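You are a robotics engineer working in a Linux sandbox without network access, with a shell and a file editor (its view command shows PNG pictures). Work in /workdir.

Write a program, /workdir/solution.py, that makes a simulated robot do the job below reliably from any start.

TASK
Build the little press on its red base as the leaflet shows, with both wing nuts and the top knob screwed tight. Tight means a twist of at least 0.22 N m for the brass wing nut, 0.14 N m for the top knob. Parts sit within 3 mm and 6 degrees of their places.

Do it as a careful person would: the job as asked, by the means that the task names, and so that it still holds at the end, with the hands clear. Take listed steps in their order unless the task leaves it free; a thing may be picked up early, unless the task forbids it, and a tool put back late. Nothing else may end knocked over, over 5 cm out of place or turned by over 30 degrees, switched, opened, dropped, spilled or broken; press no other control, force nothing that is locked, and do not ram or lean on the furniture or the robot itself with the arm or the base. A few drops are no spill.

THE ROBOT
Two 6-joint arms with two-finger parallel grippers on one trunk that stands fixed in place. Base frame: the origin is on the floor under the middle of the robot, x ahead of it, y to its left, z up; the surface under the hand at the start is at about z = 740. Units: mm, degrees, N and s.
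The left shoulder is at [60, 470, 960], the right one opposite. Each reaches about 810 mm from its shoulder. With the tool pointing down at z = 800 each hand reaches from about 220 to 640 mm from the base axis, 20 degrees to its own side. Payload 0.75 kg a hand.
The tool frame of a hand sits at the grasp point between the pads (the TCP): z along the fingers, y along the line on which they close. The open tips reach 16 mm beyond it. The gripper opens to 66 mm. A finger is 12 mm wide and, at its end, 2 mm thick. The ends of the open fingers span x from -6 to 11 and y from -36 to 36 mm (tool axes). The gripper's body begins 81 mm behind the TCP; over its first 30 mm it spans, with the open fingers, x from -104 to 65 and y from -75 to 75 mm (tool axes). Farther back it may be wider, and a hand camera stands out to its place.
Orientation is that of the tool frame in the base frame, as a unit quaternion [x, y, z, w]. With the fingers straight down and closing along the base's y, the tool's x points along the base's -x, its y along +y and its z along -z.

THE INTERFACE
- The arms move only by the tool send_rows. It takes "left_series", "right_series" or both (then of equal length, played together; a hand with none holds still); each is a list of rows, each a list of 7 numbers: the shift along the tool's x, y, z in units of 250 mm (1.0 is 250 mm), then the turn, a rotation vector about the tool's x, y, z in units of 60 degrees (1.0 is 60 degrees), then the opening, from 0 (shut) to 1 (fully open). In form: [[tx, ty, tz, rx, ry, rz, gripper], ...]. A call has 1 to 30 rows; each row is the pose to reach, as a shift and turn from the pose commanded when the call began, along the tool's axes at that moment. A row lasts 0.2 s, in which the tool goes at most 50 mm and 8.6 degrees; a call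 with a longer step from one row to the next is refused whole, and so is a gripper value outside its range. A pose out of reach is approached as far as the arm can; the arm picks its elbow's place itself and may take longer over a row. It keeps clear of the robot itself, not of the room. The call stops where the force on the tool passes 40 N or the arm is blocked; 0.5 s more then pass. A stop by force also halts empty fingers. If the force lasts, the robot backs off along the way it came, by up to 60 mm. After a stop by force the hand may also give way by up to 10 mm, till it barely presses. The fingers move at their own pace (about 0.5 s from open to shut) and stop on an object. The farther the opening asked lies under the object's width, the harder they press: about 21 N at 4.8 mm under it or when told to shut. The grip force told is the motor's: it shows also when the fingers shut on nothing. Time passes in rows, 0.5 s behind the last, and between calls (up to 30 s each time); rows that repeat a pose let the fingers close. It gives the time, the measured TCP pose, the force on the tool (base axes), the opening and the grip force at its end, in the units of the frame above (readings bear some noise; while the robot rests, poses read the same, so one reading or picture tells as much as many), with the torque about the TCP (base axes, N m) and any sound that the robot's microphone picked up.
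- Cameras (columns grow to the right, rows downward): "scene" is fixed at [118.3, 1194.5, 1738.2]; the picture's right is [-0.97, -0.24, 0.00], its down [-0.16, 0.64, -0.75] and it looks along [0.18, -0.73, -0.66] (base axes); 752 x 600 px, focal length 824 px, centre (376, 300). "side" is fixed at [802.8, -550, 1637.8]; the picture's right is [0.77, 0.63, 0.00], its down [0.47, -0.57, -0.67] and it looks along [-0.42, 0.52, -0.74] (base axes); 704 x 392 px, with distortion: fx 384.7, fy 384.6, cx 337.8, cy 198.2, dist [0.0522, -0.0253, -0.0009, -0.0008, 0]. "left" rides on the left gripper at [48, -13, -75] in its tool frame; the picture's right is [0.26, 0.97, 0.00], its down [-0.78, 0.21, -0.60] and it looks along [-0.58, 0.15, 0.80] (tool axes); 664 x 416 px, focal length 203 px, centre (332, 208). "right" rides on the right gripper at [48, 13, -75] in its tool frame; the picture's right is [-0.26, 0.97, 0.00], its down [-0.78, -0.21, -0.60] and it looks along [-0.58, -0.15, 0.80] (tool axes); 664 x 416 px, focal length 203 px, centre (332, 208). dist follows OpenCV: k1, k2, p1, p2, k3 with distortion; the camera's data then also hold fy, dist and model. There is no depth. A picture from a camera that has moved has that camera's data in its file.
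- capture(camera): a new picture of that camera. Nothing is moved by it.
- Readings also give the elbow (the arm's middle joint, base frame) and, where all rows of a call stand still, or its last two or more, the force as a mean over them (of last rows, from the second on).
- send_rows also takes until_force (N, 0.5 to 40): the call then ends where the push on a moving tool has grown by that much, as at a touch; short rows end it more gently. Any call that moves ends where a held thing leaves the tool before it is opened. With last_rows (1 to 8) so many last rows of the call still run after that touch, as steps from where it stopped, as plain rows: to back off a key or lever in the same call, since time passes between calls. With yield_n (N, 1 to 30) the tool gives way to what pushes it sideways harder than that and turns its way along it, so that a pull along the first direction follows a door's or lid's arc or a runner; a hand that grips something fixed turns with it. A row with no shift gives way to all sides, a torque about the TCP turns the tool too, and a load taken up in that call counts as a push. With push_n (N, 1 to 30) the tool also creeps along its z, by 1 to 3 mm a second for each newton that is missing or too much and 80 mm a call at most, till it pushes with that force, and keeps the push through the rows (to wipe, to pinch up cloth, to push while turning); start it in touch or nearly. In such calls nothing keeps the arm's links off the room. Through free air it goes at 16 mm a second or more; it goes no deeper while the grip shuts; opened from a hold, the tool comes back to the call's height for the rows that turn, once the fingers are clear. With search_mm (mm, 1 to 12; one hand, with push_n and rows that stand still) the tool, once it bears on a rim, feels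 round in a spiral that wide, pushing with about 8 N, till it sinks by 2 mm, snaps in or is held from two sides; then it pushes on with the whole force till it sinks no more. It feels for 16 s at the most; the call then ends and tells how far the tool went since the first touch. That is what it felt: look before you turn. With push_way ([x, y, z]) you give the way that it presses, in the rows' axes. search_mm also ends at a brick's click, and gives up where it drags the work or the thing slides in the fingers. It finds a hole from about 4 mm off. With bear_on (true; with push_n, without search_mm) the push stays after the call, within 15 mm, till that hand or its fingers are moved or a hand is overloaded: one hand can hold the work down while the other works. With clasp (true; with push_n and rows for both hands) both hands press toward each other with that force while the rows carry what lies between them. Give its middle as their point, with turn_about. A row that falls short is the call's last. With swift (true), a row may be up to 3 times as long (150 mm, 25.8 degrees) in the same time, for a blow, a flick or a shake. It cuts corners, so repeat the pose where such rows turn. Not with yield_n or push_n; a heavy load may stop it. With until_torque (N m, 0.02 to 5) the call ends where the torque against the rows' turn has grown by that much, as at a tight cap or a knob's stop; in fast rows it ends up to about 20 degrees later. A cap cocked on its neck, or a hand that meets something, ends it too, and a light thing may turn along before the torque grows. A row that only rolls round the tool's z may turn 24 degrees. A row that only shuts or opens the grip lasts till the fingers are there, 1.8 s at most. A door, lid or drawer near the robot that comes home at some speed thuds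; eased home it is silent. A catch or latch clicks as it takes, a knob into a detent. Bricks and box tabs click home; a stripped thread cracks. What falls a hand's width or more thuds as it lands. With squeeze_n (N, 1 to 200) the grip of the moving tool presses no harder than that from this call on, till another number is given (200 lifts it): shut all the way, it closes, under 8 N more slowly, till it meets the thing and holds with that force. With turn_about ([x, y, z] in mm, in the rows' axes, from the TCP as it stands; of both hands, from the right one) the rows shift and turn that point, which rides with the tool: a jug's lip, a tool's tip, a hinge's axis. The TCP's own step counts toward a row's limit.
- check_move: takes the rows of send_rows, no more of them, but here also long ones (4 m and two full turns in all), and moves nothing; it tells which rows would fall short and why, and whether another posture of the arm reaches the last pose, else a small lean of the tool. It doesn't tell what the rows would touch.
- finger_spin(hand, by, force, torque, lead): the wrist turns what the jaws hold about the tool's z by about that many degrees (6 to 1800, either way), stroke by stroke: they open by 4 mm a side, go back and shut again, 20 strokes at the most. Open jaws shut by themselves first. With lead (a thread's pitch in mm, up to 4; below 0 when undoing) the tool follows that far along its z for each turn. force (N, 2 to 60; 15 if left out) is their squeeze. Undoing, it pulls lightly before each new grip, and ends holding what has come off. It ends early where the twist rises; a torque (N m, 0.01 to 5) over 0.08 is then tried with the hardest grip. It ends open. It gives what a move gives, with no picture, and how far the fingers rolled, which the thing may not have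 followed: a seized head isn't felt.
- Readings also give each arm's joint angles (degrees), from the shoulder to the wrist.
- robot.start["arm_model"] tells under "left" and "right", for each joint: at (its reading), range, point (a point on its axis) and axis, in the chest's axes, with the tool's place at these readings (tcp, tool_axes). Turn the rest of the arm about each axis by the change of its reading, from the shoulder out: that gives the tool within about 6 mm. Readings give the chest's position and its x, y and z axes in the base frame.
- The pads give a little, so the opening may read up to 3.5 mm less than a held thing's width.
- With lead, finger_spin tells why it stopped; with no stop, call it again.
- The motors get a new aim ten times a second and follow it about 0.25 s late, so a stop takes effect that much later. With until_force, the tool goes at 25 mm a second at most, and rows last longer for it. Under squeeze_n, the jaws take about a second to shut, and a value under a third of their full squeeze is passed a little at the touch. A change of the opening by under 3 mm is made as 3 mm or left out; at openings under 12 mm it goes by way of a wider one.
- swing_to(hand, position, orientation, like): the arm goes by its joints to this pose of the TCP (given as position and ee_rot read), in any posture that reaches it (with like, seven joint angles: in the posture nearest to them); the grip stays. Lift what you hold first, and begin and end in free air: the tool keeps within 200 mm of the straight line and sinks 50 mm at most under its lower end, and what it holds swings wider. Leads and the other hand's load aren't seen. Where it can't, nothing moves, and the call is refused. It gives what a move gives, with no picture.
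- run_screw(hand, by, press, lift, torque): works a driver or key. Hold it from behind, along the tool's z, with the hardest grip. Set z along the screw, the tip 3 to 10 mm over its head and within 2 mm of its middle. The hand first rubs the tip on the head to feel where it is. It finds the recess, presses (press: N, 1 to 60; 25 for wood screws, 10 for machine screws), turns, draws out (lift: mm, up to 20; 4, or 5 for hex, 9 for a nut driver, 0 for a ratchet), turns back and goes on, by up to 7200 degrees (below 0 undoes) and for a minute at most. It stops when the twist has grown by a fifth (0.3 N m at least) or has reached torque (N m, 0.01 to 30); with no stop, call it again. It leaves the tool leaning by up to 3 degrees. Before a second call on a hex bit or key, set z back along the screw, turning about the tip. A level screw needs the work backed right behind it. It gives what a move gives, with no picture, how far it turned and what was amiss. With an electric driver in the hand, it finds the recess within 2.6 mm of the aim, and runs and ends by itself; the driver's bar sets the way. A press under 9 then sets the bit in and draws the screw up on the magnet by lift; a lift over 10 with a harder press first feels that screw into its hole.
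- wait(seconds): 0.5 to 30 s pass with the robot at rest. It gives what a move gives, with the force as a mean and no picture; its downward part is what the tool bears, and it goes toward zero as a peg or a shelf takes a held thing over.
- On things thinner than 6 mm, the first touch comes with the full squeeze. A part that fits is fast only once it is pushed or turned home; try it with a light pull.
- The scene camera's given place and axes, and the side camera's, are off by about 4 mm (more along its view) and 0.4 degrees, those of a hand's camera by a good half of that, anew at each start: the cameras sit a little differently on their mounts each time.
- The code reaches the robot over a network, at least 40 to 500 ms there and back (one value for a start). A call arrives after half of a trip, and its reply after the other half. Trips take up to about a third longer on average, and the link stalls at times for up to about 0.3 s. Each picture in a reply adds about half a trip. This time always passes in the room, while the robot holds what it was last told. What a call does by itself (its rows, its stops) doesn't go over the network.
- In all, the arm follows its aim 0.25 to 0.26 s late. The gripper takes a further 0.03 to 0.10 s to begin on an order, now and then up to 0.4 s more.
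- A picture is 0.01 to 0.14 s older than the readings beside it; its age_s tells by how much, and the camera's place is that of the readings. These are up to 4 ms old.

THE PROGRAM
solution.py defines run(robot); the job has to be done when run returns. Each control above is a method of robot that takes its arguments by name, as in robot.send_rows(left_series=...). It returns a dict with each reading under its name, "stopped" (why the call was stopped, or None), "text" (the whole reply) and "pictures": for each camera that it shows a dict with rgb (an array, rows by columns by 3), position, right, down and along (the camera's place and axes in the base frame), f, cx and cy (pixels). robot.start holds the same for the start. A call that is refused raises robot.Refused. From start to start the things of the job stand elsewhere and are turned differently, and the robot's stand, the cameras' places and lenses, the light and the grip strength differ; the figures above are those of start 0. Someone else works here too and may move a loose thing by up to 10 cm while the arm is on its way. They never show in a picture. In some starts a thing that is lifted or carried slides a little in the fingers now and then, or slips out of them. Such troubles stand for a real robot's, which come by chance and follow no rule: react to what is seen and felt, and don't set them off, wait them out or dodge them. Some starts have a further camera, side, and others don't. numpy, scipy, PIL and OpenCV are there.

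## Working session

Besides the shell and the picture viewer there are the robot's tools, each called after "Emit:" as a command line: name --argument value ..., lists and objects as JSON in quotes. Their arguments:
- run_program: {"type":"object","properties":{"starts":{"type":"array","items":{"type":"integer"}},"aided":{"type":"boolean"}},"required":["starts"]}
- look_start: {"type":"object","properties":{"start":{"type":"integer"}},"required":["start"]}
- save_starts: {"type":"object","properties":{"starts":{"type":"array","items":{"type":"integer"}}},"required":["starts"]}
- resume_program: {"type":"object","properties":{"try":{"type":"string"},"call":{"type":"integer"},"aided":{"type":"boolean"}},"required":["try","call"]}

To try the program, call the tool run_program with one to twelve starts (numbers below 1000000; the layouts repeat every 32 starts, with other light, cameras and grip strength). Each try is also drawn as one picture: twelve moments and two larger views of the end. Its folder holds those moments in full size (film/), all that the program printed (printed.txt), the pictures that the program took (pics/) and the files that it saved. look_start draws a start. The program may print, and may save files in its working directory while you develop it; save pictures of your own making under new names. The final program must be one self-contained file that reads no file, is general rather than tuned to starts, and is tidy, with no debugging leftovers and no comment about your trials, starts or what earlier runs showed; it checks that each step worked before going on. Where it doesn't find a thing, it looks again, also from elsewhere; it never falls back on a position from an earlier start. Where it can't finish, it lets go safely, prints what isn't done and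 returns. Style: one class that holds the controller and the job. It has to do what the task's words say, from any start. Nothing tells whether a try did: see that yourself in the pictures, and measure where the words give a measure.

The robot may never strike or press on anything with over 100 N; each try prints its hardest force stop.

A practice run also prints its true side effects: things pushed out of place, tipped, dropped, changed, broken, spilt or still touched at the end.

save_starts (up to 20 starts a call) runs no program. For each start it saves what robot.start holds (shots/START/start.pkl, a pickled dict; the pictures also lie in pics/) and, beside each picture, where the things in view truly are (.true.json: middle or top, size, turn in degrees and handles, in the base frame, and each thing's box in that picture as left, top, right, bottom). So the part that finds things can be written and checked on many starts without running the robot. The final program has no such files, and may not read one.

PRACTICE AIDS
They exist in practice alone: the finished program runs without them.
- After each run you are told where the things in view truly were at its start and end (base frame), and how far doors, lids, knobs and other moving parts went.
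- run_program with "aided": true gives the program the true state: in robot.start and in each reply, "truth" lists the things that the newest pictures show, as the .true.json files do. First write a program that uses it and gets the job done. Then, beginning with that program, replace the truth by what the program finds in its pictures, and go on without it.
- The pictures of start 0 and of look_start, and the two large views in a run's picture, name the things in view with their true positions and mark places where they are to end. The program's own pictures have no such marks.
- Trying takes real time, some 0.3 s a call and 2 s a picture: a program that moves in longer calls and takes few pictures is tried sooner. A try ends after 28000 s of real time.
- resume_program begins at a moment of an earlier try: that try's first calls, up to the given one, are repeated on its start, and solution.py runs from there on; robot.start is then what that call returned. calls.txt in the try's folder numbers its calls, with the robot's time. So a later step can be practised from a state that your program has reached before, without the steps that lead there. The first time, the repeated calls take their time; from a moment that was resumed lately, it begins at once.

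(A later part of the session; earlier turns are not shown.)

```bash
cd /workdir; cat dev/src/65_hands.py
```

```text
    def bodies(self, *without):
        """The shapes and poses of all that stands on the table."""
        fixed = [(SHAPES[name], pose) for name, pose in (('base', self.base), ('leaflet', self.leaflet))
                 if pose is not None]
        away = (*without, *(arm.held for arm in self.arms))
        return fixed + [(part.kind.shape, part.pose) for part in self.parts if all(part is not it for it in away)]

    def forget(self, part):
        self.mistakes.append((part.kind, apply(part.pose, part.kind.middle)[:2]))
        self.parts = [other for other in self.parts if other is not part]

    def travel(self, arm, tool):
        """Takes the tool to a pose through free air, with the other arm out of the way."""
        for other in self.arms:
            if other is not arm:
                self.park(other)
        self.go_round(arm, joints_for(arm, tool))

    def park(self, arm):
        if not arm.parked:
            self.go_round(arm, PARKED * arm.mirror)
            arm.parked = True

    @staticmethod
    def outline(arm):
        """Points on the fingers and on what they hold."""
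        points = finger_points(max(arm.gap, arm.opening * FULL_GAP))
        return np.vstack([points, apply(arm.grip, arm.held.kind.points)]) if arm.held else points

    def go_round(self, arm, joints):
        path = room_in_joints(joints) > -8 and find_path(arm, joints, self.outline(arm), height_map(self.bodies()))
        if not path:
            raise RuntimeError('there is no free way')
        arm.parked = False
        self.drive(arm, path, hold=1)

    def slide(self, arm, *goals, slow=1):
        """Takes the tool through poses along straight lines."""
        path = [arm.joints]
        for goal in goals:
            path += list(straight(arm, tool_pose(arm, path[-1]), goal))
        self.drive(arm, path[1:], slow=slow)

    def stand_off(self, arm, tool, away):
        """A tool pose drawn back along its axis, or upward where there is more room that way."""
        ways = [away * np.array(way) for way in (-tool[:3, Z], (0, 0, 1), -tool[:3, Z] / 2)]
        tools = np.array([shift(*way) @ tool for way in ways])
        joints = joints_for(arm, tools)
        clear = arm_clearance(arm, np.nan_to_num(joints), self.outline(arm), height_map(self.bodies()))
        return tools[(np.minimum(clear, 6) + np.minimum(room_in_joints(joints) + 5, 0) * 5 - (0, 0.5, 3)).argmax()]

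    def back_off(self, arm, away):
        self.slide(arm, self.stand_off(arm, tool_pose(arm), away))

    @staticmethod
    def nudged(arm, ways, twists, point):
        """The motors' aims that shift a point of the tool by each of the ways, and turn it about the upright.

        The sideways part is left to the wrist, whose joints have the least play.
        """
        aim = forward(arm.aim)
        wrist, lever = apply(aim, -HAND[:3, 3]), aim[:3, :3] @ (point + HAND[:3, 3])
        poses = []
        for way, twist in zip(np.reshape(ways, (-1, 3)), np.ravel(twists)):
            spin = (np.radians(twist) * lever + (-way[1], way[0], 0)) / lever[2]
            rise = shift(z=way[2] - np.cross(spin, lever)[2])
            poses.append(rise @ from_twist(np.r_[wrist, np.degrees(spin)]) @ shift(*-wrist) @ aim)
        aims = backward(np.array(poses))
        if np.isnan(aims).any():
            raise RuntimeError('it is out of reach')
        return aims

    def nudge(self, arm, ways, twists, point):
        if self.send(arm, self.nudged(arm, ways, twists, point)):
            raise RuntimeError('the arm was stopped on its way')

    @staticmethod
    def miss(arm, goal, point):
        tool = tool_pose(arm)
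        return apply(goal, point) - apply(tool, point), to_twist(goal @ inverse(tool))[3:]

    @staticmethod
    def upward_force(arm):
        return arm.reply[arm.side + '_contact_force'][2]

    def bears(self, arm):
        return self.upward_force(arm) > arm.free_force + 4

    def step_down(self, arm, goal, point, depth):
        """One step down, steered toward goal. Returns how far the tool sank."""
        way, spin = self.miss(arm, goal, point)
        self.nudge(arm, (*np.clip(0.7 * way[:2], -2, 2), -depth), 0.6 * spin[2], point)
        sunk = self.miss(arm, goal, point)[0][2] - way[2]
        if depth > 1 and sunk > 0.7 * depth:
            arm.free_force = np.clip((arm.free_force + self.upward_force(arm)) / 2, 2, 8)
        return sunk

    def settle(self, arm, goal, within, below, point=FINGERTIP):
        """Brings the tool to a pose from above, till a point of it is within so much sideways and in height.

        Returns whether it had to move.
        """
        touches = 0
        for step in range(14):
            way, spin = self.miss(arm, goal, point)
            aside, loose = np.hypot(*way[:2]), 1 + step / 10 + 0.5 * (touches > 0)
            if (aside < within * loose and abs(spin[2]) < (within + 0.3) * loose
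                    and -below - 2.5 * (touches > 0) < way[2] < below * loose):
                return step > 0
            if touches > 1 or not -14 < way[2] < below * loose or aside > 7 or np.linalg.norm(spin) > 3:
                self.slide(arm, *[shift(z=up) @ goal for up in ((16, 7) if way[2] > -14 else (7,))])
                touches = 0
            else:
                depth = max(-0.6 * way[2], 0)
                stuck = self.step_down(arm, goal, point, depth) < 0.5 * depth
                touches = touches + 1 if stuck and self.bears(arm) else 0
        raise RuntimeError('the hand does not come to rest in its place')

    def lower(self, arm, goal, point, slack=0.0, deepest=6):
        """Steers the tool down till it bears on something. Returns how high over goal it stays."""
        while (height := -self.miss(arm, goal, point)[0][2]) > -deepest and slack < (3 if self.bears(arm) else 13):
            slack = max(slack + 2.5 - self.step_down(arm, goal, point, 2.5), 0)
        return height

    def wiggle(self, arm, radius, twist, point):
        """Circles with a point of the tool, while it also swings to and fro about the upright."""
        angles = np.arange(1, 17) * np.pi / 4
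        radii = radius * np.minimum(1, np.linspace(0.4, 1.4, 16))
        ways = np.c_[radii * np.cos(angles), radii * np.sin(angles), 0 * angles]
        self.nudge(arm, np.vstack([ways, np.zeros(3)]), np.r_[twist * np.sin(1.5 * angles), 0], point)

    # -------------------------------------------------------------- looking

    def look(self, arm):
        picture = self.robot.capture(camera=arm.side)['pictures'][arm.side]
        arm.joints = backward(inverse(arm.shoulder) @ given_pose(picture) @ inverse(arm.given_mount))
        view = make_view(picture, tool_pose(arm) @ arm.mount)
        hide_fingers(view, arm.mount, arm.gap)
        return view

    def fixed_view(self, camera):
        picture = self.robot.capture(camera=camera)['pictures'][camera]
        return make_view(picture, given_pose(picture))

    def fixed_views(self):
        """Pictures of the cameras in the room, each set right by the base once that is known."""
        views = [self.fixed_view(camera) for camera in self.cameras]
        return views if self.base is None else self.set_right(views)

    def set_right(self, views):
        sound = []
        for view in views:
            fit = fit_base(view, self.base, spread(10, 10, 4, .3, .3, .3), 25, self.bodies()[2:])
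            if fit.quality > 0.25 and fit.weight > 80:
                view.pose = self.base @ inverse(fit.pose) @ view.pose
                sound.append(view)
        return sound

    def survey(self, round_number):
        """Pictures of the whole table, from other places in each round."""
        views = []
        for arm in self.arms:
            self.set_opening(arm, FULL_GAP)
            for joints in SURVEY + ELSEWHERE[round_number % len(ELSEWHERE)]:
                with suppress(RuntimeError):
                    self.travel(arm, tool_pose(arm, joints * arm.mirror))
                    views.append(self.look(arm))
            self.park(arm)
        return views + self.fixed_views()

    def take_stock(self):
        """Finds the loose parts: those that are still where they were, and the others anew."""
        for round_number in range(len(ELSEWHERE)):
            views = self.survey(round_number)
            if round_number == 0:
                self.leaflet = next(pose for pose in (find_leaflet(views, self.base), self.leaflet) if pose is not None)
                self.parts = [part for part in self.parts if part.seat is not None or self.is_there(part, views)]
            for name in 2 * ('wheel', 'hoop', 'beam', 'stave', 'nut', 'knob', 'plate'):
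                while self.missing(KINDS[name]) and self.find_another(KINDS[name], views):
                    pass
            if not any(map(self.missing, KINDS.values())):
                return

    def is_there(self, part, views):
        others = self.bodies(part)
        fits = [fit_part(view, part.kind, part.pose, spread(1, 1, 1, .5, .5, 1), others)
                for view in nearest_views(views, part.kind, spot_of(part.kind, part.pose), others)]
        return bool(fits) and np.mean([fit.quality for fit in fits]) > 0.35

    def missing(self, kind):
        return len(kind.seats) - sum(part.kind is kind for part in self.parts)

    def find_another(self, kind, views):
        """Adds the likeliest part of this kind that the pictures show on the table. Returns whether there is one."""
        best, most = None, 0.0
        for place, score in islice(likely_places(views, kind.name, self.bodies()), 4):
            score *= 0.6 ** sum(other is kind and np.linalg.norm(at - place) < 20 for other, at in self.mistakes)
            if 0.7 * score > most:
                pose, quality = identify(views, kind, place, self.bodies())
                middles = [(apply(part.pose, part.kind.middle) - apply(pose, kind.middle))[:2] for part in self.parts]
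                if quality > 0.28 and quality * score > most and all(np.linalg.norm(way) > 12 for way in middles):
                    best, most = pose, quality * score
        if most:
            self.parts.append(SimpleNamespace(kind=kind, pose=best, seat=None, done=False, turned=0.0, contrast=0.0))
        return most > 0

    def measure(self, view, part, guesses, slides, doubt, nearby=()):
        """Fits a part to a picture, from its present pose, from those nearby and from the likeliest of the guesses."""
        others = self.bodies(part)
        fit = fit_part(view, part.kind, part.pose, doubt, others)
        for guess in nearby if fit.quality < 0.6 else ():
            other = fit_part(view, part.kind, guess, doubt, others)
            if other.quality > fit.quality + 0.03:
                fit = other
        for guess in search_shape([view], part.kind.shape, guesses, slides, others)[:2]:
            if np.abs(to_twist(inverse(fit.pose) @ guess)).max() > 2:
                other = fit_part(view, part.kind, guess, 4 * doubt, others)
                swing = tilt_of(inverse(part.pose) @ other.pose)
                if other.sound and other.quality > fit.sound * (fit.quality + 0.03 + swing / 120):
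                    fit = other
        if fit.sound:
            part.pose = fit.pose
        return fit

    def measure_lying(self, arm, part, reach):
        """Measures a part that has been lying about, in whichever way it may have come to lie."""
        view, kind = self.look(arm), part.kind
        fit = self.measure(view, part, [part.pose], level_slides(reach, 1.5), spread(2, 2, 1, 1, 1, 4))
        other, = fit_resting([view], kind, spot_of(kind, part.pose), reach, self.bodies(part))
        if other.sound and other.quality > fit.quality + 0.03:
            ways = [other.pose, other.pose @ END_FOR_END] if kind.name == 'stave' else [other.pose]
            nearest = max(ways, key=lambda way: way[:3, Z] @ part.pose[:3, Z])
            part.contrast *= nearest[:3, Z] @ part.pose[:3, Z] > 0.8
            part.pose = nearest
        elif not fit.sound:
            self.forget(part)
            raise RuntimeError('it is not where it was')
        if kind.name == 'stave':
            part.contrast = min(part.contrast, 0.7) + band_contrast(view, part.pose, self.bodies(part))

    def tell_ends(self, part):
        """A stave's outline is much the same end for end: tells its foot from its top by its dark bands."""
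        for arm, view in islice(self.look_round(self.arms, apply(part.pose, part.kind.middle), (80, 110), 8), 5):
            if self.measure(view, part, [part.pose], level_slides(6, 1), spread(2, 2, 1, 2, 2, 4)).sound:
                part.contrast += band_contrast(view, part.pose, self.bodies(part))
            if abs(part.contrast) > 0.9:
                break
        if part.contrast < 0:
            part.pose = part.pose @ END_FOR_END
        part.contrast = 1.0

    def measure_held(self, arm, view, *grips):
        """Measures how a part sits in the fingers, in which it may have slid or swung."""
        part, tool, width = arm.held, tool_pose(arm), arm.plan.width
        part.pose = tool @ arm.grip
        swings = np.r_[turn(Y, np.arange(-24, 25, 8)), turn(X, np.linspace(-1, 1, 6) * min(3 + width / 2, 18))]
        wide_swings = turn(Y, np.arange(-90, 91, 7.5))
        lever = np.kron(np.eye(2), part.pose[:3, :3]) @ carry_over(inverse(arm.grip) @ shift(*PAD))
        doubt = lever @ spread(1.5, .15, 1.5, .7, 1.5, .2 + width / 50) @ lever.T
        plane = tool[:3, [X, Z, Y]].T
        nearby = shift(*(level_slides(3, 3) @ plane).T) @ part.pose
        for turns in (swings, wide_swings):
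            guesses = tool @ np.array([*shift(*PAD) @ turns @ shift(*-PAD) @ arm.grip, *grips])
            if self.measure(view, part, guesses, level_slides(9, 1) @ plane, doubt, nearby).sound:
                break
        arm.grip = inverse(tool) @ part.pose

    def base_error(self, view, others):
        """The move that takes the base from where it is to where this picture has it."""
        fit = fit_shape(view, SHAPES['base'], self.base, spread(.7, .7, .7, .15, .15, .15), others, (3, 2, 2))
        return fit.pose @ inverse(self.base) if fit.quality > 0.3 else np.eye(4)

    def sight_seat(self, view, part, place, rise=0):
        """Whether a picture shows a part at its place in the press; it is then taken to be there."""
        error = self.base_error(view, self.bodies()[2:])
        fit = fit_seated(view, part.kind, error @ place, rise, self.bodies(part))
        off = to_twist(inverse(error @ place) @ fit.pose)
        if fit.sound and np.linalg.norm(off[:2]) < 2.5 and tilt_of(fit.pose) < 5:
            spin = turn(Z, yaw_of(inverse(place) @ fit.pose) * part.kind.round)
            part.pose = place @ shift(z=off[2] * (rise > 0)) @ spin
            return True
        return False

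    def check_seats(self, parts, *first_views):
        """Makes sure that parts are at their places in the press, looking from elsewhere if need be.

        One that is not, unless it has been screwed on, is measured as it lies and counts as loose again.
        """
        kind, views = parts[0].kind, []
        top = np.mean([apply(part.pose, (0, 0, 2 * kind.middle[Z])) for part in parts], 0)
        elsewhere = islice(self.look_round(self.arms, top, (80, 110), 16), 4 if kind.name == 'stave' else 2)
        for view in chain(first_views, (view for _, view in elsewhere)):
            views.append(view)
            if not (parts := [part for part in parts if not self.sight_seat(view, part, part.pose)]):
                return
        for part in (part for part in parts if not part.turned):
            pose = fit_astray(views, kind, part.pose, self.bodies(part))
            if pose is None:
                self.forget(part)
            else:
                part.pose, part.done, part.seat = pose, False, None
        raise RuntimeError('it does not sit right')

    def unbound(self):
        """The staves that stand in the base while no hoop holds them; a touch may tip them."""
        seated = [part for part in self.parts if part.done]
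        bound = any(part.kind.name == 'hoop' for part in seated)
        return [part for part in seated if part.kind.name == 'stave' and not bound]

    # -------------------------------------------------------------- taking and setting down

    @staticmethod
    def grasp_pose(plan):
        """The tool pose for a grasp on a part as it lies, with the fingertips clear of the table."""
        part, level = plan.part, levelled(plan.part.kind, plan.part.pose) @ plan.grasp
        tool = shift(*apply(part.pose @ plan.grasp, PAD) - apply(level, PAD)) @ level
        lowest = apply(tool, finger_points(plan.width + part.kind.spare))[:, 2].min()
        return shift(z=max(TABLE_Z + 1.5 - lowest, 0)) @ tool

    def pick_up(self, plan):
        """Takes a part in the planned grasp. Returns False if it lies otherwise than the plan assumed."""
        arm, part, planned = plan.arm, plan.part, self.grasp_pose(plan)
        self.set_opening(arm, FULL_GAP)
        self.travel(arm, self.stand_off(arm, planned, 95 if part.kind.name == 'beam' else 60))
        self.measure_lying(arm, part, 20)
        if part.kind.name == 'stave' and part.contrast < 0.35:
            self.tell_ends(part)
            return False
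        change = to_twist(inverse(planned) @ self.grasp_pose(plan))
        if np.linalg.norm(change[:3]) > 9 or np.linalg.norm(change[3:]) > 12:
            return False
        self.set_opening(arm, plan.width + part.kind.spare)
        self.slide(arm, self.stand_off(arm, self.grasp_pose(plan), 25))
        fit = self.measure(self.look(arm), part, [part.pose], level_slides(6, 1), spread(2, 2, .7, .7, .7, 4))
        if fit.quality < 0.2:
            raise RuntimeError('it is not where it was')
        goal = self.grasp_pose(plan)
        self.settle(arm, goal, 1.0, 2.0)
        if tilt_of(part.pose) > 45 and apply(goal, FINGERTIP)[2] < TABLE_Z + 8:
            self.lower(arm, goal, FINGERTIP)
            self.relax(arm)
        self.set_gap(arm, 0, hold=2)
        leeway = 9 if part.kind.name == 'nut' and plan.seat is None else 4
        if abs(arm.gap + 1 - plan.width) > leeway or arm.gap < plan.width / 2:
            self.set_gap(arm, plan.width + part.kind.spare)
            raise RuntimeError('the grip missed')
        untouched = inverse(tool_pose(arm)) @ part.pose
        off = to_twist(shift(*-PAD) @ untouched @ plan.grasp @ shift(*PAD))
        arm.held, arm.plan = part, plan
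        arm.grip = shift(*PAD) @ from_twist(off * (1, 0, 1, 1, 1, 0)) @ shift(*-PAD) @ inverse(plan.grasp)
        self.draw_near(arm)
        self.slide(arm, shift(z=18) @ tool_pose(arm))
        self.measure_held(arm, self.look(arm), untouched)
        return True

    def draw_near(self, arm):
        """Slides the gripped part over the free table toward the shoulder, till that is strong enough to lift it."""
        tool, weight = tool_pose(arm), arm.held.kind.weight
        if strain(arm.joints, weight) < MOST_STRAIN + 0.3:
            return
        share, waist = np.linspace(0, 2, 31), arm.stand @ turn(Z, arm.joints[0])
        swings = turn(Z, np.outer(np.arange(-21, 22, 1.5), np.minimum(share, 1)))
        paths = joints_for(arm, waist @ swings @ shift(-120 * np.maximum(share - 1, 0)) @ inverse(waist) @ tool)
        clear = arm_clearance(arm, np.nan_to_num(paths).reshape(-1, 6), self.outline(arm), height_map(self.bodies()))
        clear = np.where(room_in_joints(paths) > -6, np.minimum(clear, 6).reshape(-1, len(share)), -2)
        free = np.minimum.accumulate(clear, 1) >= np.clip(clear[0, 0], 0, 2)
        costs = np.maximum(strain(paths, weight), MOST_STRAIN) + np.linalg.norm(paths - arm.joints, axis=2) / 300
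        costs -= np.cumsum(clear, 1) / np.arange(1, len(share) + 1) / 20
        way, end = np.unravel_index(np.where(free, costs, np.inf).argmin(), costs.shape)
        self.drive(arm, paths[way, :end + 1], free=False, slow=2)

    @staticmethod
    def tool_for(arm, target):
        """The tool pose that puts the held part at target; a round part may stay turned as it is."""
        spin = yaw_of(arm.plan.grasp @ arm.grip) if arm.held.kind.round else 0
        return target @ turn(Z, spin) @ inverse(arm.grip)

    def let_go(self, arm, spare):
        part = arm.held
        part.pose = tool_pose(arm) @ arm.grip
        self.relax(arm)
        arm.held, arm.free_force = None, 3.5
        self.set_gap(arm, arm.plan.width + spare, hold=1)
        self.back_off(arm, 85 if part.kind.name == 'beam' else 45)

    def set_down(self, arm, target):
        """Sets the held part down on the table; one that is to tip into its rest is not pressed on it."""
        self.travel(arm, shift(z=25) @ self.tool_for(arm, target))
        self.measure_held(arm, self.look(arm))
        goal = self.tool_for(arm, target)
        self.slide(arm, shift(z=6) @ goal)
        tipping = nearest_rest(arm.held.kind, target)[2, :3] @ target[2, :3] < 0.98
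        self.lower(arm, goal, arm.grip[:3, 3], deepest=-1 if tipping else 6)
        self.let_go(arm, arm.held.kind.spare)

    def put_aside(self, arm):
        """Sets the held part down on a free spot, as upright as the grip allows, or where it came from."""
        kind, layers = arm.held.kind, height_map(self.bodies())
        puts = np.vstack([[levelled(kind, arm.plan.origin)], free_places(kind, kind.stands, layers, self.base)[0]])
        costs = station_costs(arm, puts @ inverse(arm.grip), arm.plan.width + kind.spare, 15, layers, 8, kind.weight)
        for best in (costs + tilt_of(puts) / 10).argsort()[:4]:
            with suppress(RuntimeError):
                if arm.held:
                    self.set_down(arm, puts[best])
        if arm.held:
            height = apply(tool_pose(arm) @ arm.grip, kind.points)[:, 2].min() - TABLE_Z
            if self.lower(arm, shift(z=-height) @ tool_pose(arm), FINGERTIP) > 10 and not self.bears(arm):
                raise RuntimeError('it cannot be set down')
            self.let_go(arm, kind.spare)

    def relay(self, plan):
        """Sets the held part down on the table, to be taken again in another grasp."""
        self.set_down(plan.arm, plan.target)
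        plan.part.pose = plan.rest
        self.measure_lying(plan.arm, plan.part, 20)

    # -------------------------------------------------------------- fitting parts into the press

    def sight_place(self, arm, target):
        """Looks at the held part and at the base. Returns the tool pose that puts the part at target."""
        view = self.look(arm)
        self.measure_held(arm, view)
        error = self.base_error(view, self.bodies()[2:] + [(arm.held.kind.shape, arm.held.pose)])
        goal = self.tool_for(arm, error @ target)
        if abs(to_twist(arm.grip @ arm.plan.grasp)[4]) > 10:
            layers = height_map(self.bodies())
            if np.isinf(station_costs(arm, (shift(z=2) @ goal)[None], arm.gap, 25, layers, 1)):
                raise RuntimeError('it has swung too far in the fingers')
        return goal

    @staticmethod
    def raised(arm, tool, way):
        """A tool pose shifted by way. Where elbow or wrist need it, the held part also leans about its foot."""
        tool = shift(*way) @ tool
        pivot = facing(arm, apply(tool @ arm.grip, arm.held.kind.foot))
        tools = pivot @ turn(Y, [0, -2, 2, -4, 4, -6, 6, -8, 8]) @ inverse(pivot) @ tool
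        joints = np.nan_to_num(joints_for(arm, tools))
        return tools[(np.minimum(joints[:, 2], JOINT_LOW[2]) - np.maximum(joints[:, 4], JOINT_HIGH[4])).argmax()]

    def hover(self, arm, target):
        """Brings the held part just over target, and returns the tool pose that puts it there.

        What is askew is set right at the start of the approach, clear of the parts in the press.
        """
        kind = arm.held.kind
        for again in range(3):
            goal = self.sight_place(arm, target)
            way, spin = self.miss(arm, goal, arm.grip[:3, 3])
            if np.hypot(*way[:2]) > 4 or np.linalg.norm(spin) > 2.5:
                self.slide(arm, self.raised(arm, tool_pose(arm), (0, 0, max(kind.approach[Z] + way[Z], 0))),
                           self.raised(arm, goal, target[:3, :3] @ kind.approach))
            elif again:
                break
            self.slide(arm, *[shift(z=kind.entry + up) @ goal for up in (20, 11)], slow=1 + (kind.name == 'stave'))
        return goal

    def bring_in(self, plan):
        """Lowers the held part into its place, aiming a little to another side in each further attempt.

        The plate is always wiggled: with one edge caught on the rim of its bed it would hardly lie any higher.
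        """
        arm, kind = plan.arm, plan.part.kind
        self.travel(arm, self.raised(arm, self.tool_for(arm, plan.target), plan.target[:3, :3] @ kind.approach))
        for attempt in range(7):
            pivot = shift(z=kind.foot[2] or 400) @ turn(Z, 137.5 * attempt)
            target = plan.target @ pivot @ turn(X, np.degrees(1.4 * (attempt > 1) / pivot[2, 3])) @ inverse(pivot)
            goal = self.hover(arm, target)
            point = apply(arm.grip, kind.foot)
            self.settle(arm, shift(z=kind.entry + 6) @ goal, 0.7, 4, point)
            over_staves = apply(goal, finger_points(arm.gap))[:, 2].min() - TABLE_Z - FLOOR_Z - STAVE_HEIGHT
            deepest = np.clip(over_staves - 2.5, -1.5, 6) if kind.name == 'hoop' else 6
            left = self.lower(arm, goal, point, 0, deepest)
            for radius in (2, 3.5):
                if left > 2.5 or kind.name == 'plate' and radius == 2:
                    self.wiggle(arm, radius, 0.6 * radius * (kind.name == 'beam'), point)
                    left = self.lower(arm, goal, point, 2, deepest)
            if left < 2.5 and (not kind.pitch or self.catch_thread(arm, point)):
                return
            self.slide(arm, shift(z=kind.entry + 12 - max(left, 0)) @ tool_pose(arm))
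        raise RuntimeError('it does not go in')

    def catch_thread(self, arm, point):
        """Gives the held part its first turn on the stud, and tries with a light pull whether it holds."""
        tool = tool_pose(arm)
        axis = apply(tool, point)
        turns = turn(Z, -np.linspace(0, FIRST_TURN, 10)[1:])
        path = joints_for(arm, shift(*axis - (0, 0, 2)) @ turns @ shift(*-axis) @ tool)
        self.drive(arm, path[np.logical_and.accumulate(room_in_joints(path) > -7)], free=False)
        height = apply(tool_pose(arm), point)[2]
        for _ in range(12):
            self.nudge(arm, (0, 0, 3), 0, point)
            if self.upward_force(arm) < -10:
                return True
            if apply(tool_pose(arm), point)[2] > height + 4:
                break
        return False

    def fit_in(self, plan):
        arm, kind = plan.arm, plan.part.kind
        self.bring_in(plan)
        self.let_go(arm, 11 if kind.name == 'hoop' else kind.spare if kind.pitch else 16)
        self.check_fitted(plan, self.look(arm))

    def check_fitted(self, plan, *views):
        """Takes a part to be where the plan was to bring it, and makes sure of that by sight."""
        part, kind = plan.part, plan.part.kind
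        part.pose = plan.target if kind.pitch else shift(z=-kind.drop) @ plan.target
        part.seat, part.done, part.turned = plan.seat, not kind.pitch, 0.0
        self.check_seats(self.unbound() or [part], *views)
        self.shunned[kind.name][:] = 0
```

```bash
cd /workdir; cat dev/src/70_job.py
```

```text
    # -------------------------------------------------------------- screwing

    def driver_pose(self, part, axis_at, gap):
        """The arm and tool pose, as upright as reach allows, from which the wrist can turn a part."""
        layers, choices = height_map(self.bodies(part)), []
        for arm in self.arms:
            for lean in np.arange(0, 41, 2.0):
                rise = lean / 12 if part.kind.name == 'nut' else 0
                tool = facing(arm, axis_at + (0, 0, rise)) @ turn(Y, -lean) @ DOWN @ shift(z=-10)
                joints = np.tile(joints_for(arm, tool), (9, 1))
                joints[:, 5] = np.linspace(-160, 160, 9)
                if min(room_in_joints(joints[4]), room_in_joints(joints_for(arm, tool @ shift(z=-32))) + 11) > 6:
                    clear = arm_clearance(arm, joints, finger_points(gap) - (0, 0, 8), layers).min()
                    choices.append((lean + 30 * (clear < 0), lean, arm, tool_pose(arm, joints[4])))
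        if not choices:
            raise RuntimeError('it is out of reach')
        return min(choices, key=lambda choice: choice[0])[1:]

    def turn_wrist(self, arm, roll, first=(), **options):
        """Rolls the wrist to an angle, after the aims in first. Returns whether it was stopped."""
        stopped = self.send(arm, [*first, np.r_[arm.aim[:5], roll]], **options)
        if stopped:
            arm.aim = arm.joints + joint_play(arm.joints)[0]
        return stopped

    def rest(self, arm, **options):
        """Relaxes a free arm. If it then moves, that tells where its motors truly aim."""
        before = arm.joints
        self.relax(arm, **options)
        arm.aim = arm.aim + 1.2 * (arm.joints - before)

    def reach_back(self, arm, goal, gap, roll):
        """Opens the fingers, rolls back, and steers the tool to its place over the stud, off which it creeps."""
        self.set_opening(arm, gap)
        self.rest(arm, squeeze_n=200)
        if self.turn_wrist(arm, roll) and self.turn_wrist(arm, roll):
            raise RuntimeError('the fingers are caught')
        for _ in range(3):
            if self.settle(arm, goal @ turn(Z, roll), 1.5, 2.5, ON_AXIS):
                self.rest(arm)
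            if abs(self.miss(arm, goal, ON_AXIS)[0][2]) < 3.5:
                return

    @staticmethod
    def twist(arm):
        """The torque with which the wrist tightens, in N m."""
        return -np.dot(arm.reply[arm.side + '_ft_torque'], tool_pose(arm)[:3, Z])

    def take_over(self, arm, tool, part, seat, gap, roll):
        """Brings the open fingers, rolled so, round a part on its stud. Returns the unrolled tool's pose for that."""
        self.set_opening(arm, gap)
        self.travel(arm, tool @ turn(Z, roll) @ shift(z=-32))
        view = self.look(arm)
        self.sight_seat(view, part, seat, part.kind.drop)
        goal = self.base_error(view, self.bodies()[2:]) @ tool
        self.slide(arm, goal @ turn(Z, roll) @ shift(z=-8))
        self.settle(arm, shift(z=1.5) @ goal @ turn(Z, roll), 1.0, 1.5, ON_AXIS)
        return goal

    def tighten(self, arm, target, last):
        """Rolls on in small steps while the twist grows. Returns whether it has reached the target."""
        twists = [0.0]
        while arm.aim[5] < last and (len(twists) < 8 or max(twists[-4:]) > 0.12):
            self.turn_wrist(arm, arm.aim[5] + 3.5)
            twists.append(self.twist(arm))
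            if sum(twists[-2:]) > 2 * target or twists[-1] > target + 0.06:
                return True
        return False

    def screw_nut(self, part, seat):
        """Runs a wing nut down with the fingers set like a fork beside its boss, and tightens it."""
        _, arm, tool = self.driver_pose(part, seat[:3, 3] + (0, 0, 15), 56)
        goal = self.take_over(arm, tool, part, seat, 56, wrap(yaw_of(inverse(tool) @ part.pose) + 75, 180) - 75)
        free = yaw_of(inverse(tool) @ part.pose)
        for _ in range(24):
            start = wrap(free + 75, 180) - 75
            part.turned += 180
            self.reach_back(arm, goal, 56, start)
            self.set_opening(arm, 26)
            self.turn_wrist(arm, max(start, min(start + 60, -70)), [arm.aim])
            while arm.aim[5] < 100 and self.turn_wrist(arm, 105, until_torque=0.12):
                if self.tighten(arm, TIGHT['nut'], 166):
                    self.turn_wrist(arm, arm.joints[5] - 12)
                    return arm
            free = arm.joints[5] - 50
            self.turn_wrist(arm, arm.joints[5] - 8)
        raise RuntimeError('it does not come tight')

    def screw_knob(self, part, seat):
        """Runs the knob down in a light grip, which slips when it seats, and tightens it in a hard one."""
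        lean, arm, tool = self.driver_pose(part, seat[:3, 3] + (0, 0, 17 + part.kind.drop), 40)
        swing = np.interp(lean, (4, 14, 20), (150, 80, 45))
        goal = self.take_over(arm, tool, part, seat, 40, -swing)
        for _ in range(12):
            turns = max(part.kind.drop / part.kind.pitch - part.turned / 360, 0.8)
            for _ in range(round(turns * 180 / swing)):
                self.grip_knob(arm, part, goal, -swing, 8)
                self.turn_wrist(arm, swing)
                part.turned += 2 * swing
            self.grip_knob(arm, part, goal, -30, 200)
            if self.tighten(arm, TIGHT['knob'], 45):
                self.turn_wrist(arm, arm.joints[5])
                self.set_gap(arm, 40)
                return arm
        raise RuntimeError('it does not come tight')

    def grip_knob(self, arm, part, goal, roll, squeeze):
        sunk = min(part.turned / 360 * part.kind.pitch, part.kind.drop)
        self.reach_back(arm, shift(z=-sunk) @ goal, 40, roll)
        self.set_gap(arm, 0, squeeze_n=squeeze)
        if not 22 < arm.gap < 32:
            raise RuntimeError('the grip missed')

    def screw_down(self, part):
        seat = self.base @ part.kind.seats[part.seat]
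        arm = (self.screw_nut if part.kind.name == 'nut' else self.screw_knob)(part, seat)
        self.back_off(arm, 40)
        if part.turned < 0.85 * 360 * part.kind.drop / part.kind.pitch:
            raise RuntimeError('it binds before its seat')
        part.pose = seat
        self.check_seats([part], self.look(arm))
        part.done = True

    # -------------------------------------------------------------- planning

    def loose(self, kind):
        return [part for part in self.parts if part.kind is kind and part.seat is None]

    def press(self):
        """The bodies on the table without the loose parts."""
        return self.bodies(*[part for part in self.parts if part.seat is None])

    def open_seats(self, kind):
        taken = [part.seat for part in self.parts if part.kind is kind]
        return [number for number in range(len(kind.seats)) if number not in taken]

    def start_costs(self, part, layers):
        kind = part.kind
        costs = grasp_costs(self.arms, kind, levelled(kind, part.pose)[None], kind.spare, 15, layers)[0]
        return costs + kind.costs + self.shunned[kind.name]

    def plan_direct(self, part, number, layers):
        """The best move that takes a part straight to a seat."""
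        goals, at_goals = goal_costs(self.arms, part.kind, self.base @ part.kind.seats[number], layers)
        upright = 0 if tilt_of(part.pose) < 12 else np.inf
        plan = plan_leg(self.arms, part, self.start_costs(part, layers), goals, goals, at_goals + upright)
        plan.seat = number
        return plan

    def plan_relay(self, parts, number, press, keep_free=()):
        """The best move that sets one of the parts down where it can be taken on to a seat of this press."""
        kind = parts[0].kind
        _, at_goals = goal_costs(self.arms, kind, self.base @ kind.seats[number], height_map(press))
        layers = height_map([*self.bodies(), *press, *keep_free])
        ways = kind.stands[:1] if all(tilt_of(part.pose) < 12 for part in parts) else kind.stands
        puts, stands = free_places(kind, ways, layers, self.base)
        if not len(puts):
            return SimpleNamespace(cost=np.inf)
        onward = relay_costs(self.arms, kind, puts, stands, at_goals, layers)
        return cheapest(plan_leg(self.arms, part, self.start_costs(part, height_map(self.bodies(part))),
                                 puts, stands, onward) for part in parts)

    def plan_fitting(self, kind):
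        """The next move for a part of this kind, toward the seat that is hardest to get at."""
        layers = height_map(self.press())
        at_seats = {number: goal_costs(self.arms, kind, self.base @ kind.seats[number], layers)[1].min()
                    for number in self.open_seats(kind)}
        number = max(at_seats, key=at_seats.get)
        best = cheapest(self.plan_direct(part, number, height_map(self.bodies(part))) for part in self.loose(kind))
        if best.cost > at_seats[number] + RELAY_COST + 1:
            best = cheapest([best, self.plan_relay(self.loose(kind), number, self.press())])
        if not np.isfinite(best.cost):
            raise RuntimeError('no grasp can be found for it')
        return best

    def plan_ahead(self, kind):
        """A move that gets a part out of a place where it would be shut in when its turn comes, or None."""
        kinds, between_arms = list(KINDS.values()), (ELBOW_ROOM, shift(self.base[0, 3] - TABLE_FRONT, 0, TABLE_Z))
        for step in range(list(KINDS).index(kind.name), len(kinds)):
            earlier = kinds[:step + (kinds[step].name == 'stave')]
            press = [(other.shape, self.base @ seat) for other in earlier for seat in other.seats]
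            gone = [part for part in self.parts if part.kind.name in list(KINDS)[:step + 1]]
            for part in self.loose(kinds[step]):
                then = self.start_costs(part, height_map(self.bodies(*gone) + press)).min()
                if then < 8:
                    continue
                now = self.start_costs(part, height_map(self.bodies(part))).min()
                for other in self.in_the_way(part, min(now, then)):
                    keep_free = [*press, between_arms, (ELBOW_ROOM, spot_of(part.kind, part.pose))]
                    if (plan := self.plan_relay([other], 0, self.press(), keep_free)).cost < 40:
                        return plan
                for keep_free in ([between_arms], []) if then > now + 4 else ():
                    if (plan := self.plan_relay([part], 0, self.press() + press, keep_free)).cost < then + 25:
                        return plan
        return None

    def in_the_way(self, part, cost):
        """The loose parts that stand in the way of a grasp on a part that is much better than this cost."""
        alone = self.start_costs(part, height_map(self.press()))
        if cost < max(alone.min() + 6, 16):
            return []
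        return [other for other in self.parts if other.seat is None and other is not part
                and self.start_costs(part, height_map(self.press() + [(other.kind.shape, other.pose)]))
                .flat[alone.argmin()] > alone.min() + 3]

    def shun(self, plan):
        """Makes a grasp that has failed, and those like it, dearer."""
        kind = plan.part.kind
        apart = to_twist(inverse(plan.grasp) @ kind.grasps)
        like = np.exp(-np.square(apart / np.repeat([15, 25], 3)).sum(1))
        self.shunned[kind.name][[arm is plan.arm for arm in self.arms]] += 2.5 * like

    # -------------------------------------------------------------- the job

    def get_bearings(self):
        views = [make_view(picture, given_pose(picture)) for picture in self.robot.start['pictures'].values()]
        for arm in self.arms:
            self.park(arm)
        fixed = self.fixed_views()
        self.base = find_base(fixed)
        if self.base is None:
            self.base = find_base(views + fixed + [self.look(arm) for arm in self.arms])
        if self.base is None:
            self.base = find_base(self.survey(0))
        if self.base is None:
            raise RuntimeError('the base is nowhere to be seen')
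        self.leaflet = self.base @ shift(225)
        self.leaflet = next(pose for pose in (find_leaflet(self.set_right(fixed) or fixed, self.base), self.leaflet)
                            if pose is not None)
        for arm in self.arms:
            self.calibrate_on_base(arm)
        self.take_stock()

    def undone(self):
        """The kinds of part that are not yet all in place, in the leaflet's order."""
        return [kind for kind in KINDS.values()
                if sum(part.kind is kind and part.done for part in self.parts) < len(kind.seats)]

    def advance(self, kind):
        """Makes the next move of the step for this kind of part."""
        for part in self.parts:
            if part.seat is not None and not part.done:
                return self.screw_down(part)
        if not self.loose(kind):
            raise RuntimeError('it is nowhere to be seen')
        plan = self.plan_ahead(kind) or self.plan_fitting(kind)
        try:
            if self.pick_up(plan):
                (self.relay if plan.seat is None else self.fit_in)(plan)
        except RuntimeError:
            if any(part is plan.part for part in self.parts):
                self.shun(plan)
            elif plan.seat is not None:
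                self.lost = plan
            raise

    def withdraw(self):
        """Puts back what the hands hold and takes them clear."""
        for arm in self.arms:
            if arm.held:
                with suppress(RuntimeError):
                    self.slide(arm, self.raised(arm, tool_pose(arm), (0, 0, arm.held.kind.approach[Z] - 10)))
            if arm.held:
                self.put_aside(arm)
            if not arm.parked:
                with suppress(RuntimeError):
                    if not arm.held and arm.opening == 0:
                        self.set_gap(arm, arm.gap + 10, squeeze_n=200)
                    self.back_off(arm, 40)
                self.park(arm)

    def recover(self):
        """Takes the hands clear and finds out how things stand. A part lost on its way may have dropped into place."""
        self.withdraw()
        if self.unbound():
            with suppress(RuntimeError):
                self.check_seats(self.unbound())
        self.take_stock()
        plan, self.lost = self.lost, None
        if plan and self.missing(plan.part.kind):
            self.parts.append(plan.part)
            with suppress(RuntimeError):
                self.check_fitted(plan)

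    def build(self):
        self.get_bearings()
        troubles, in_a_row = [], 0
        for _ in range(MOST_MOVES):
            if not self.undone() or len(troubles) > MOST_SETBACKS or in_a_row > MOST_REPEATS:
                return
            kind = self.undone()[0]
            try:
                self.advance(kind)
                in_a_row = 0
            except RuntimeError as trouble:
                troubles.append(f'{kind.name}: {trouble}')
                in_a_row = in_a_row + 1 if troubles[-1] in troubles[-2:-1] else 1
                print(troubles[-1])
                self.recover()

    def run(self):
        try:
            self.build()
        except (RuntimeError, self.robot.Refused) as trouble:
            print(f'Cannot go on: {trouble}')
        with suppress(RuntimeError, self.robot.Refused):
            self.withdraw()
        names = [kind.name for kind in self.undone()]
        print('Not done: ' + ', '.join(names) if names else 'The press is built.')


def run(robot):
    PressBuilder(robot).run()
```

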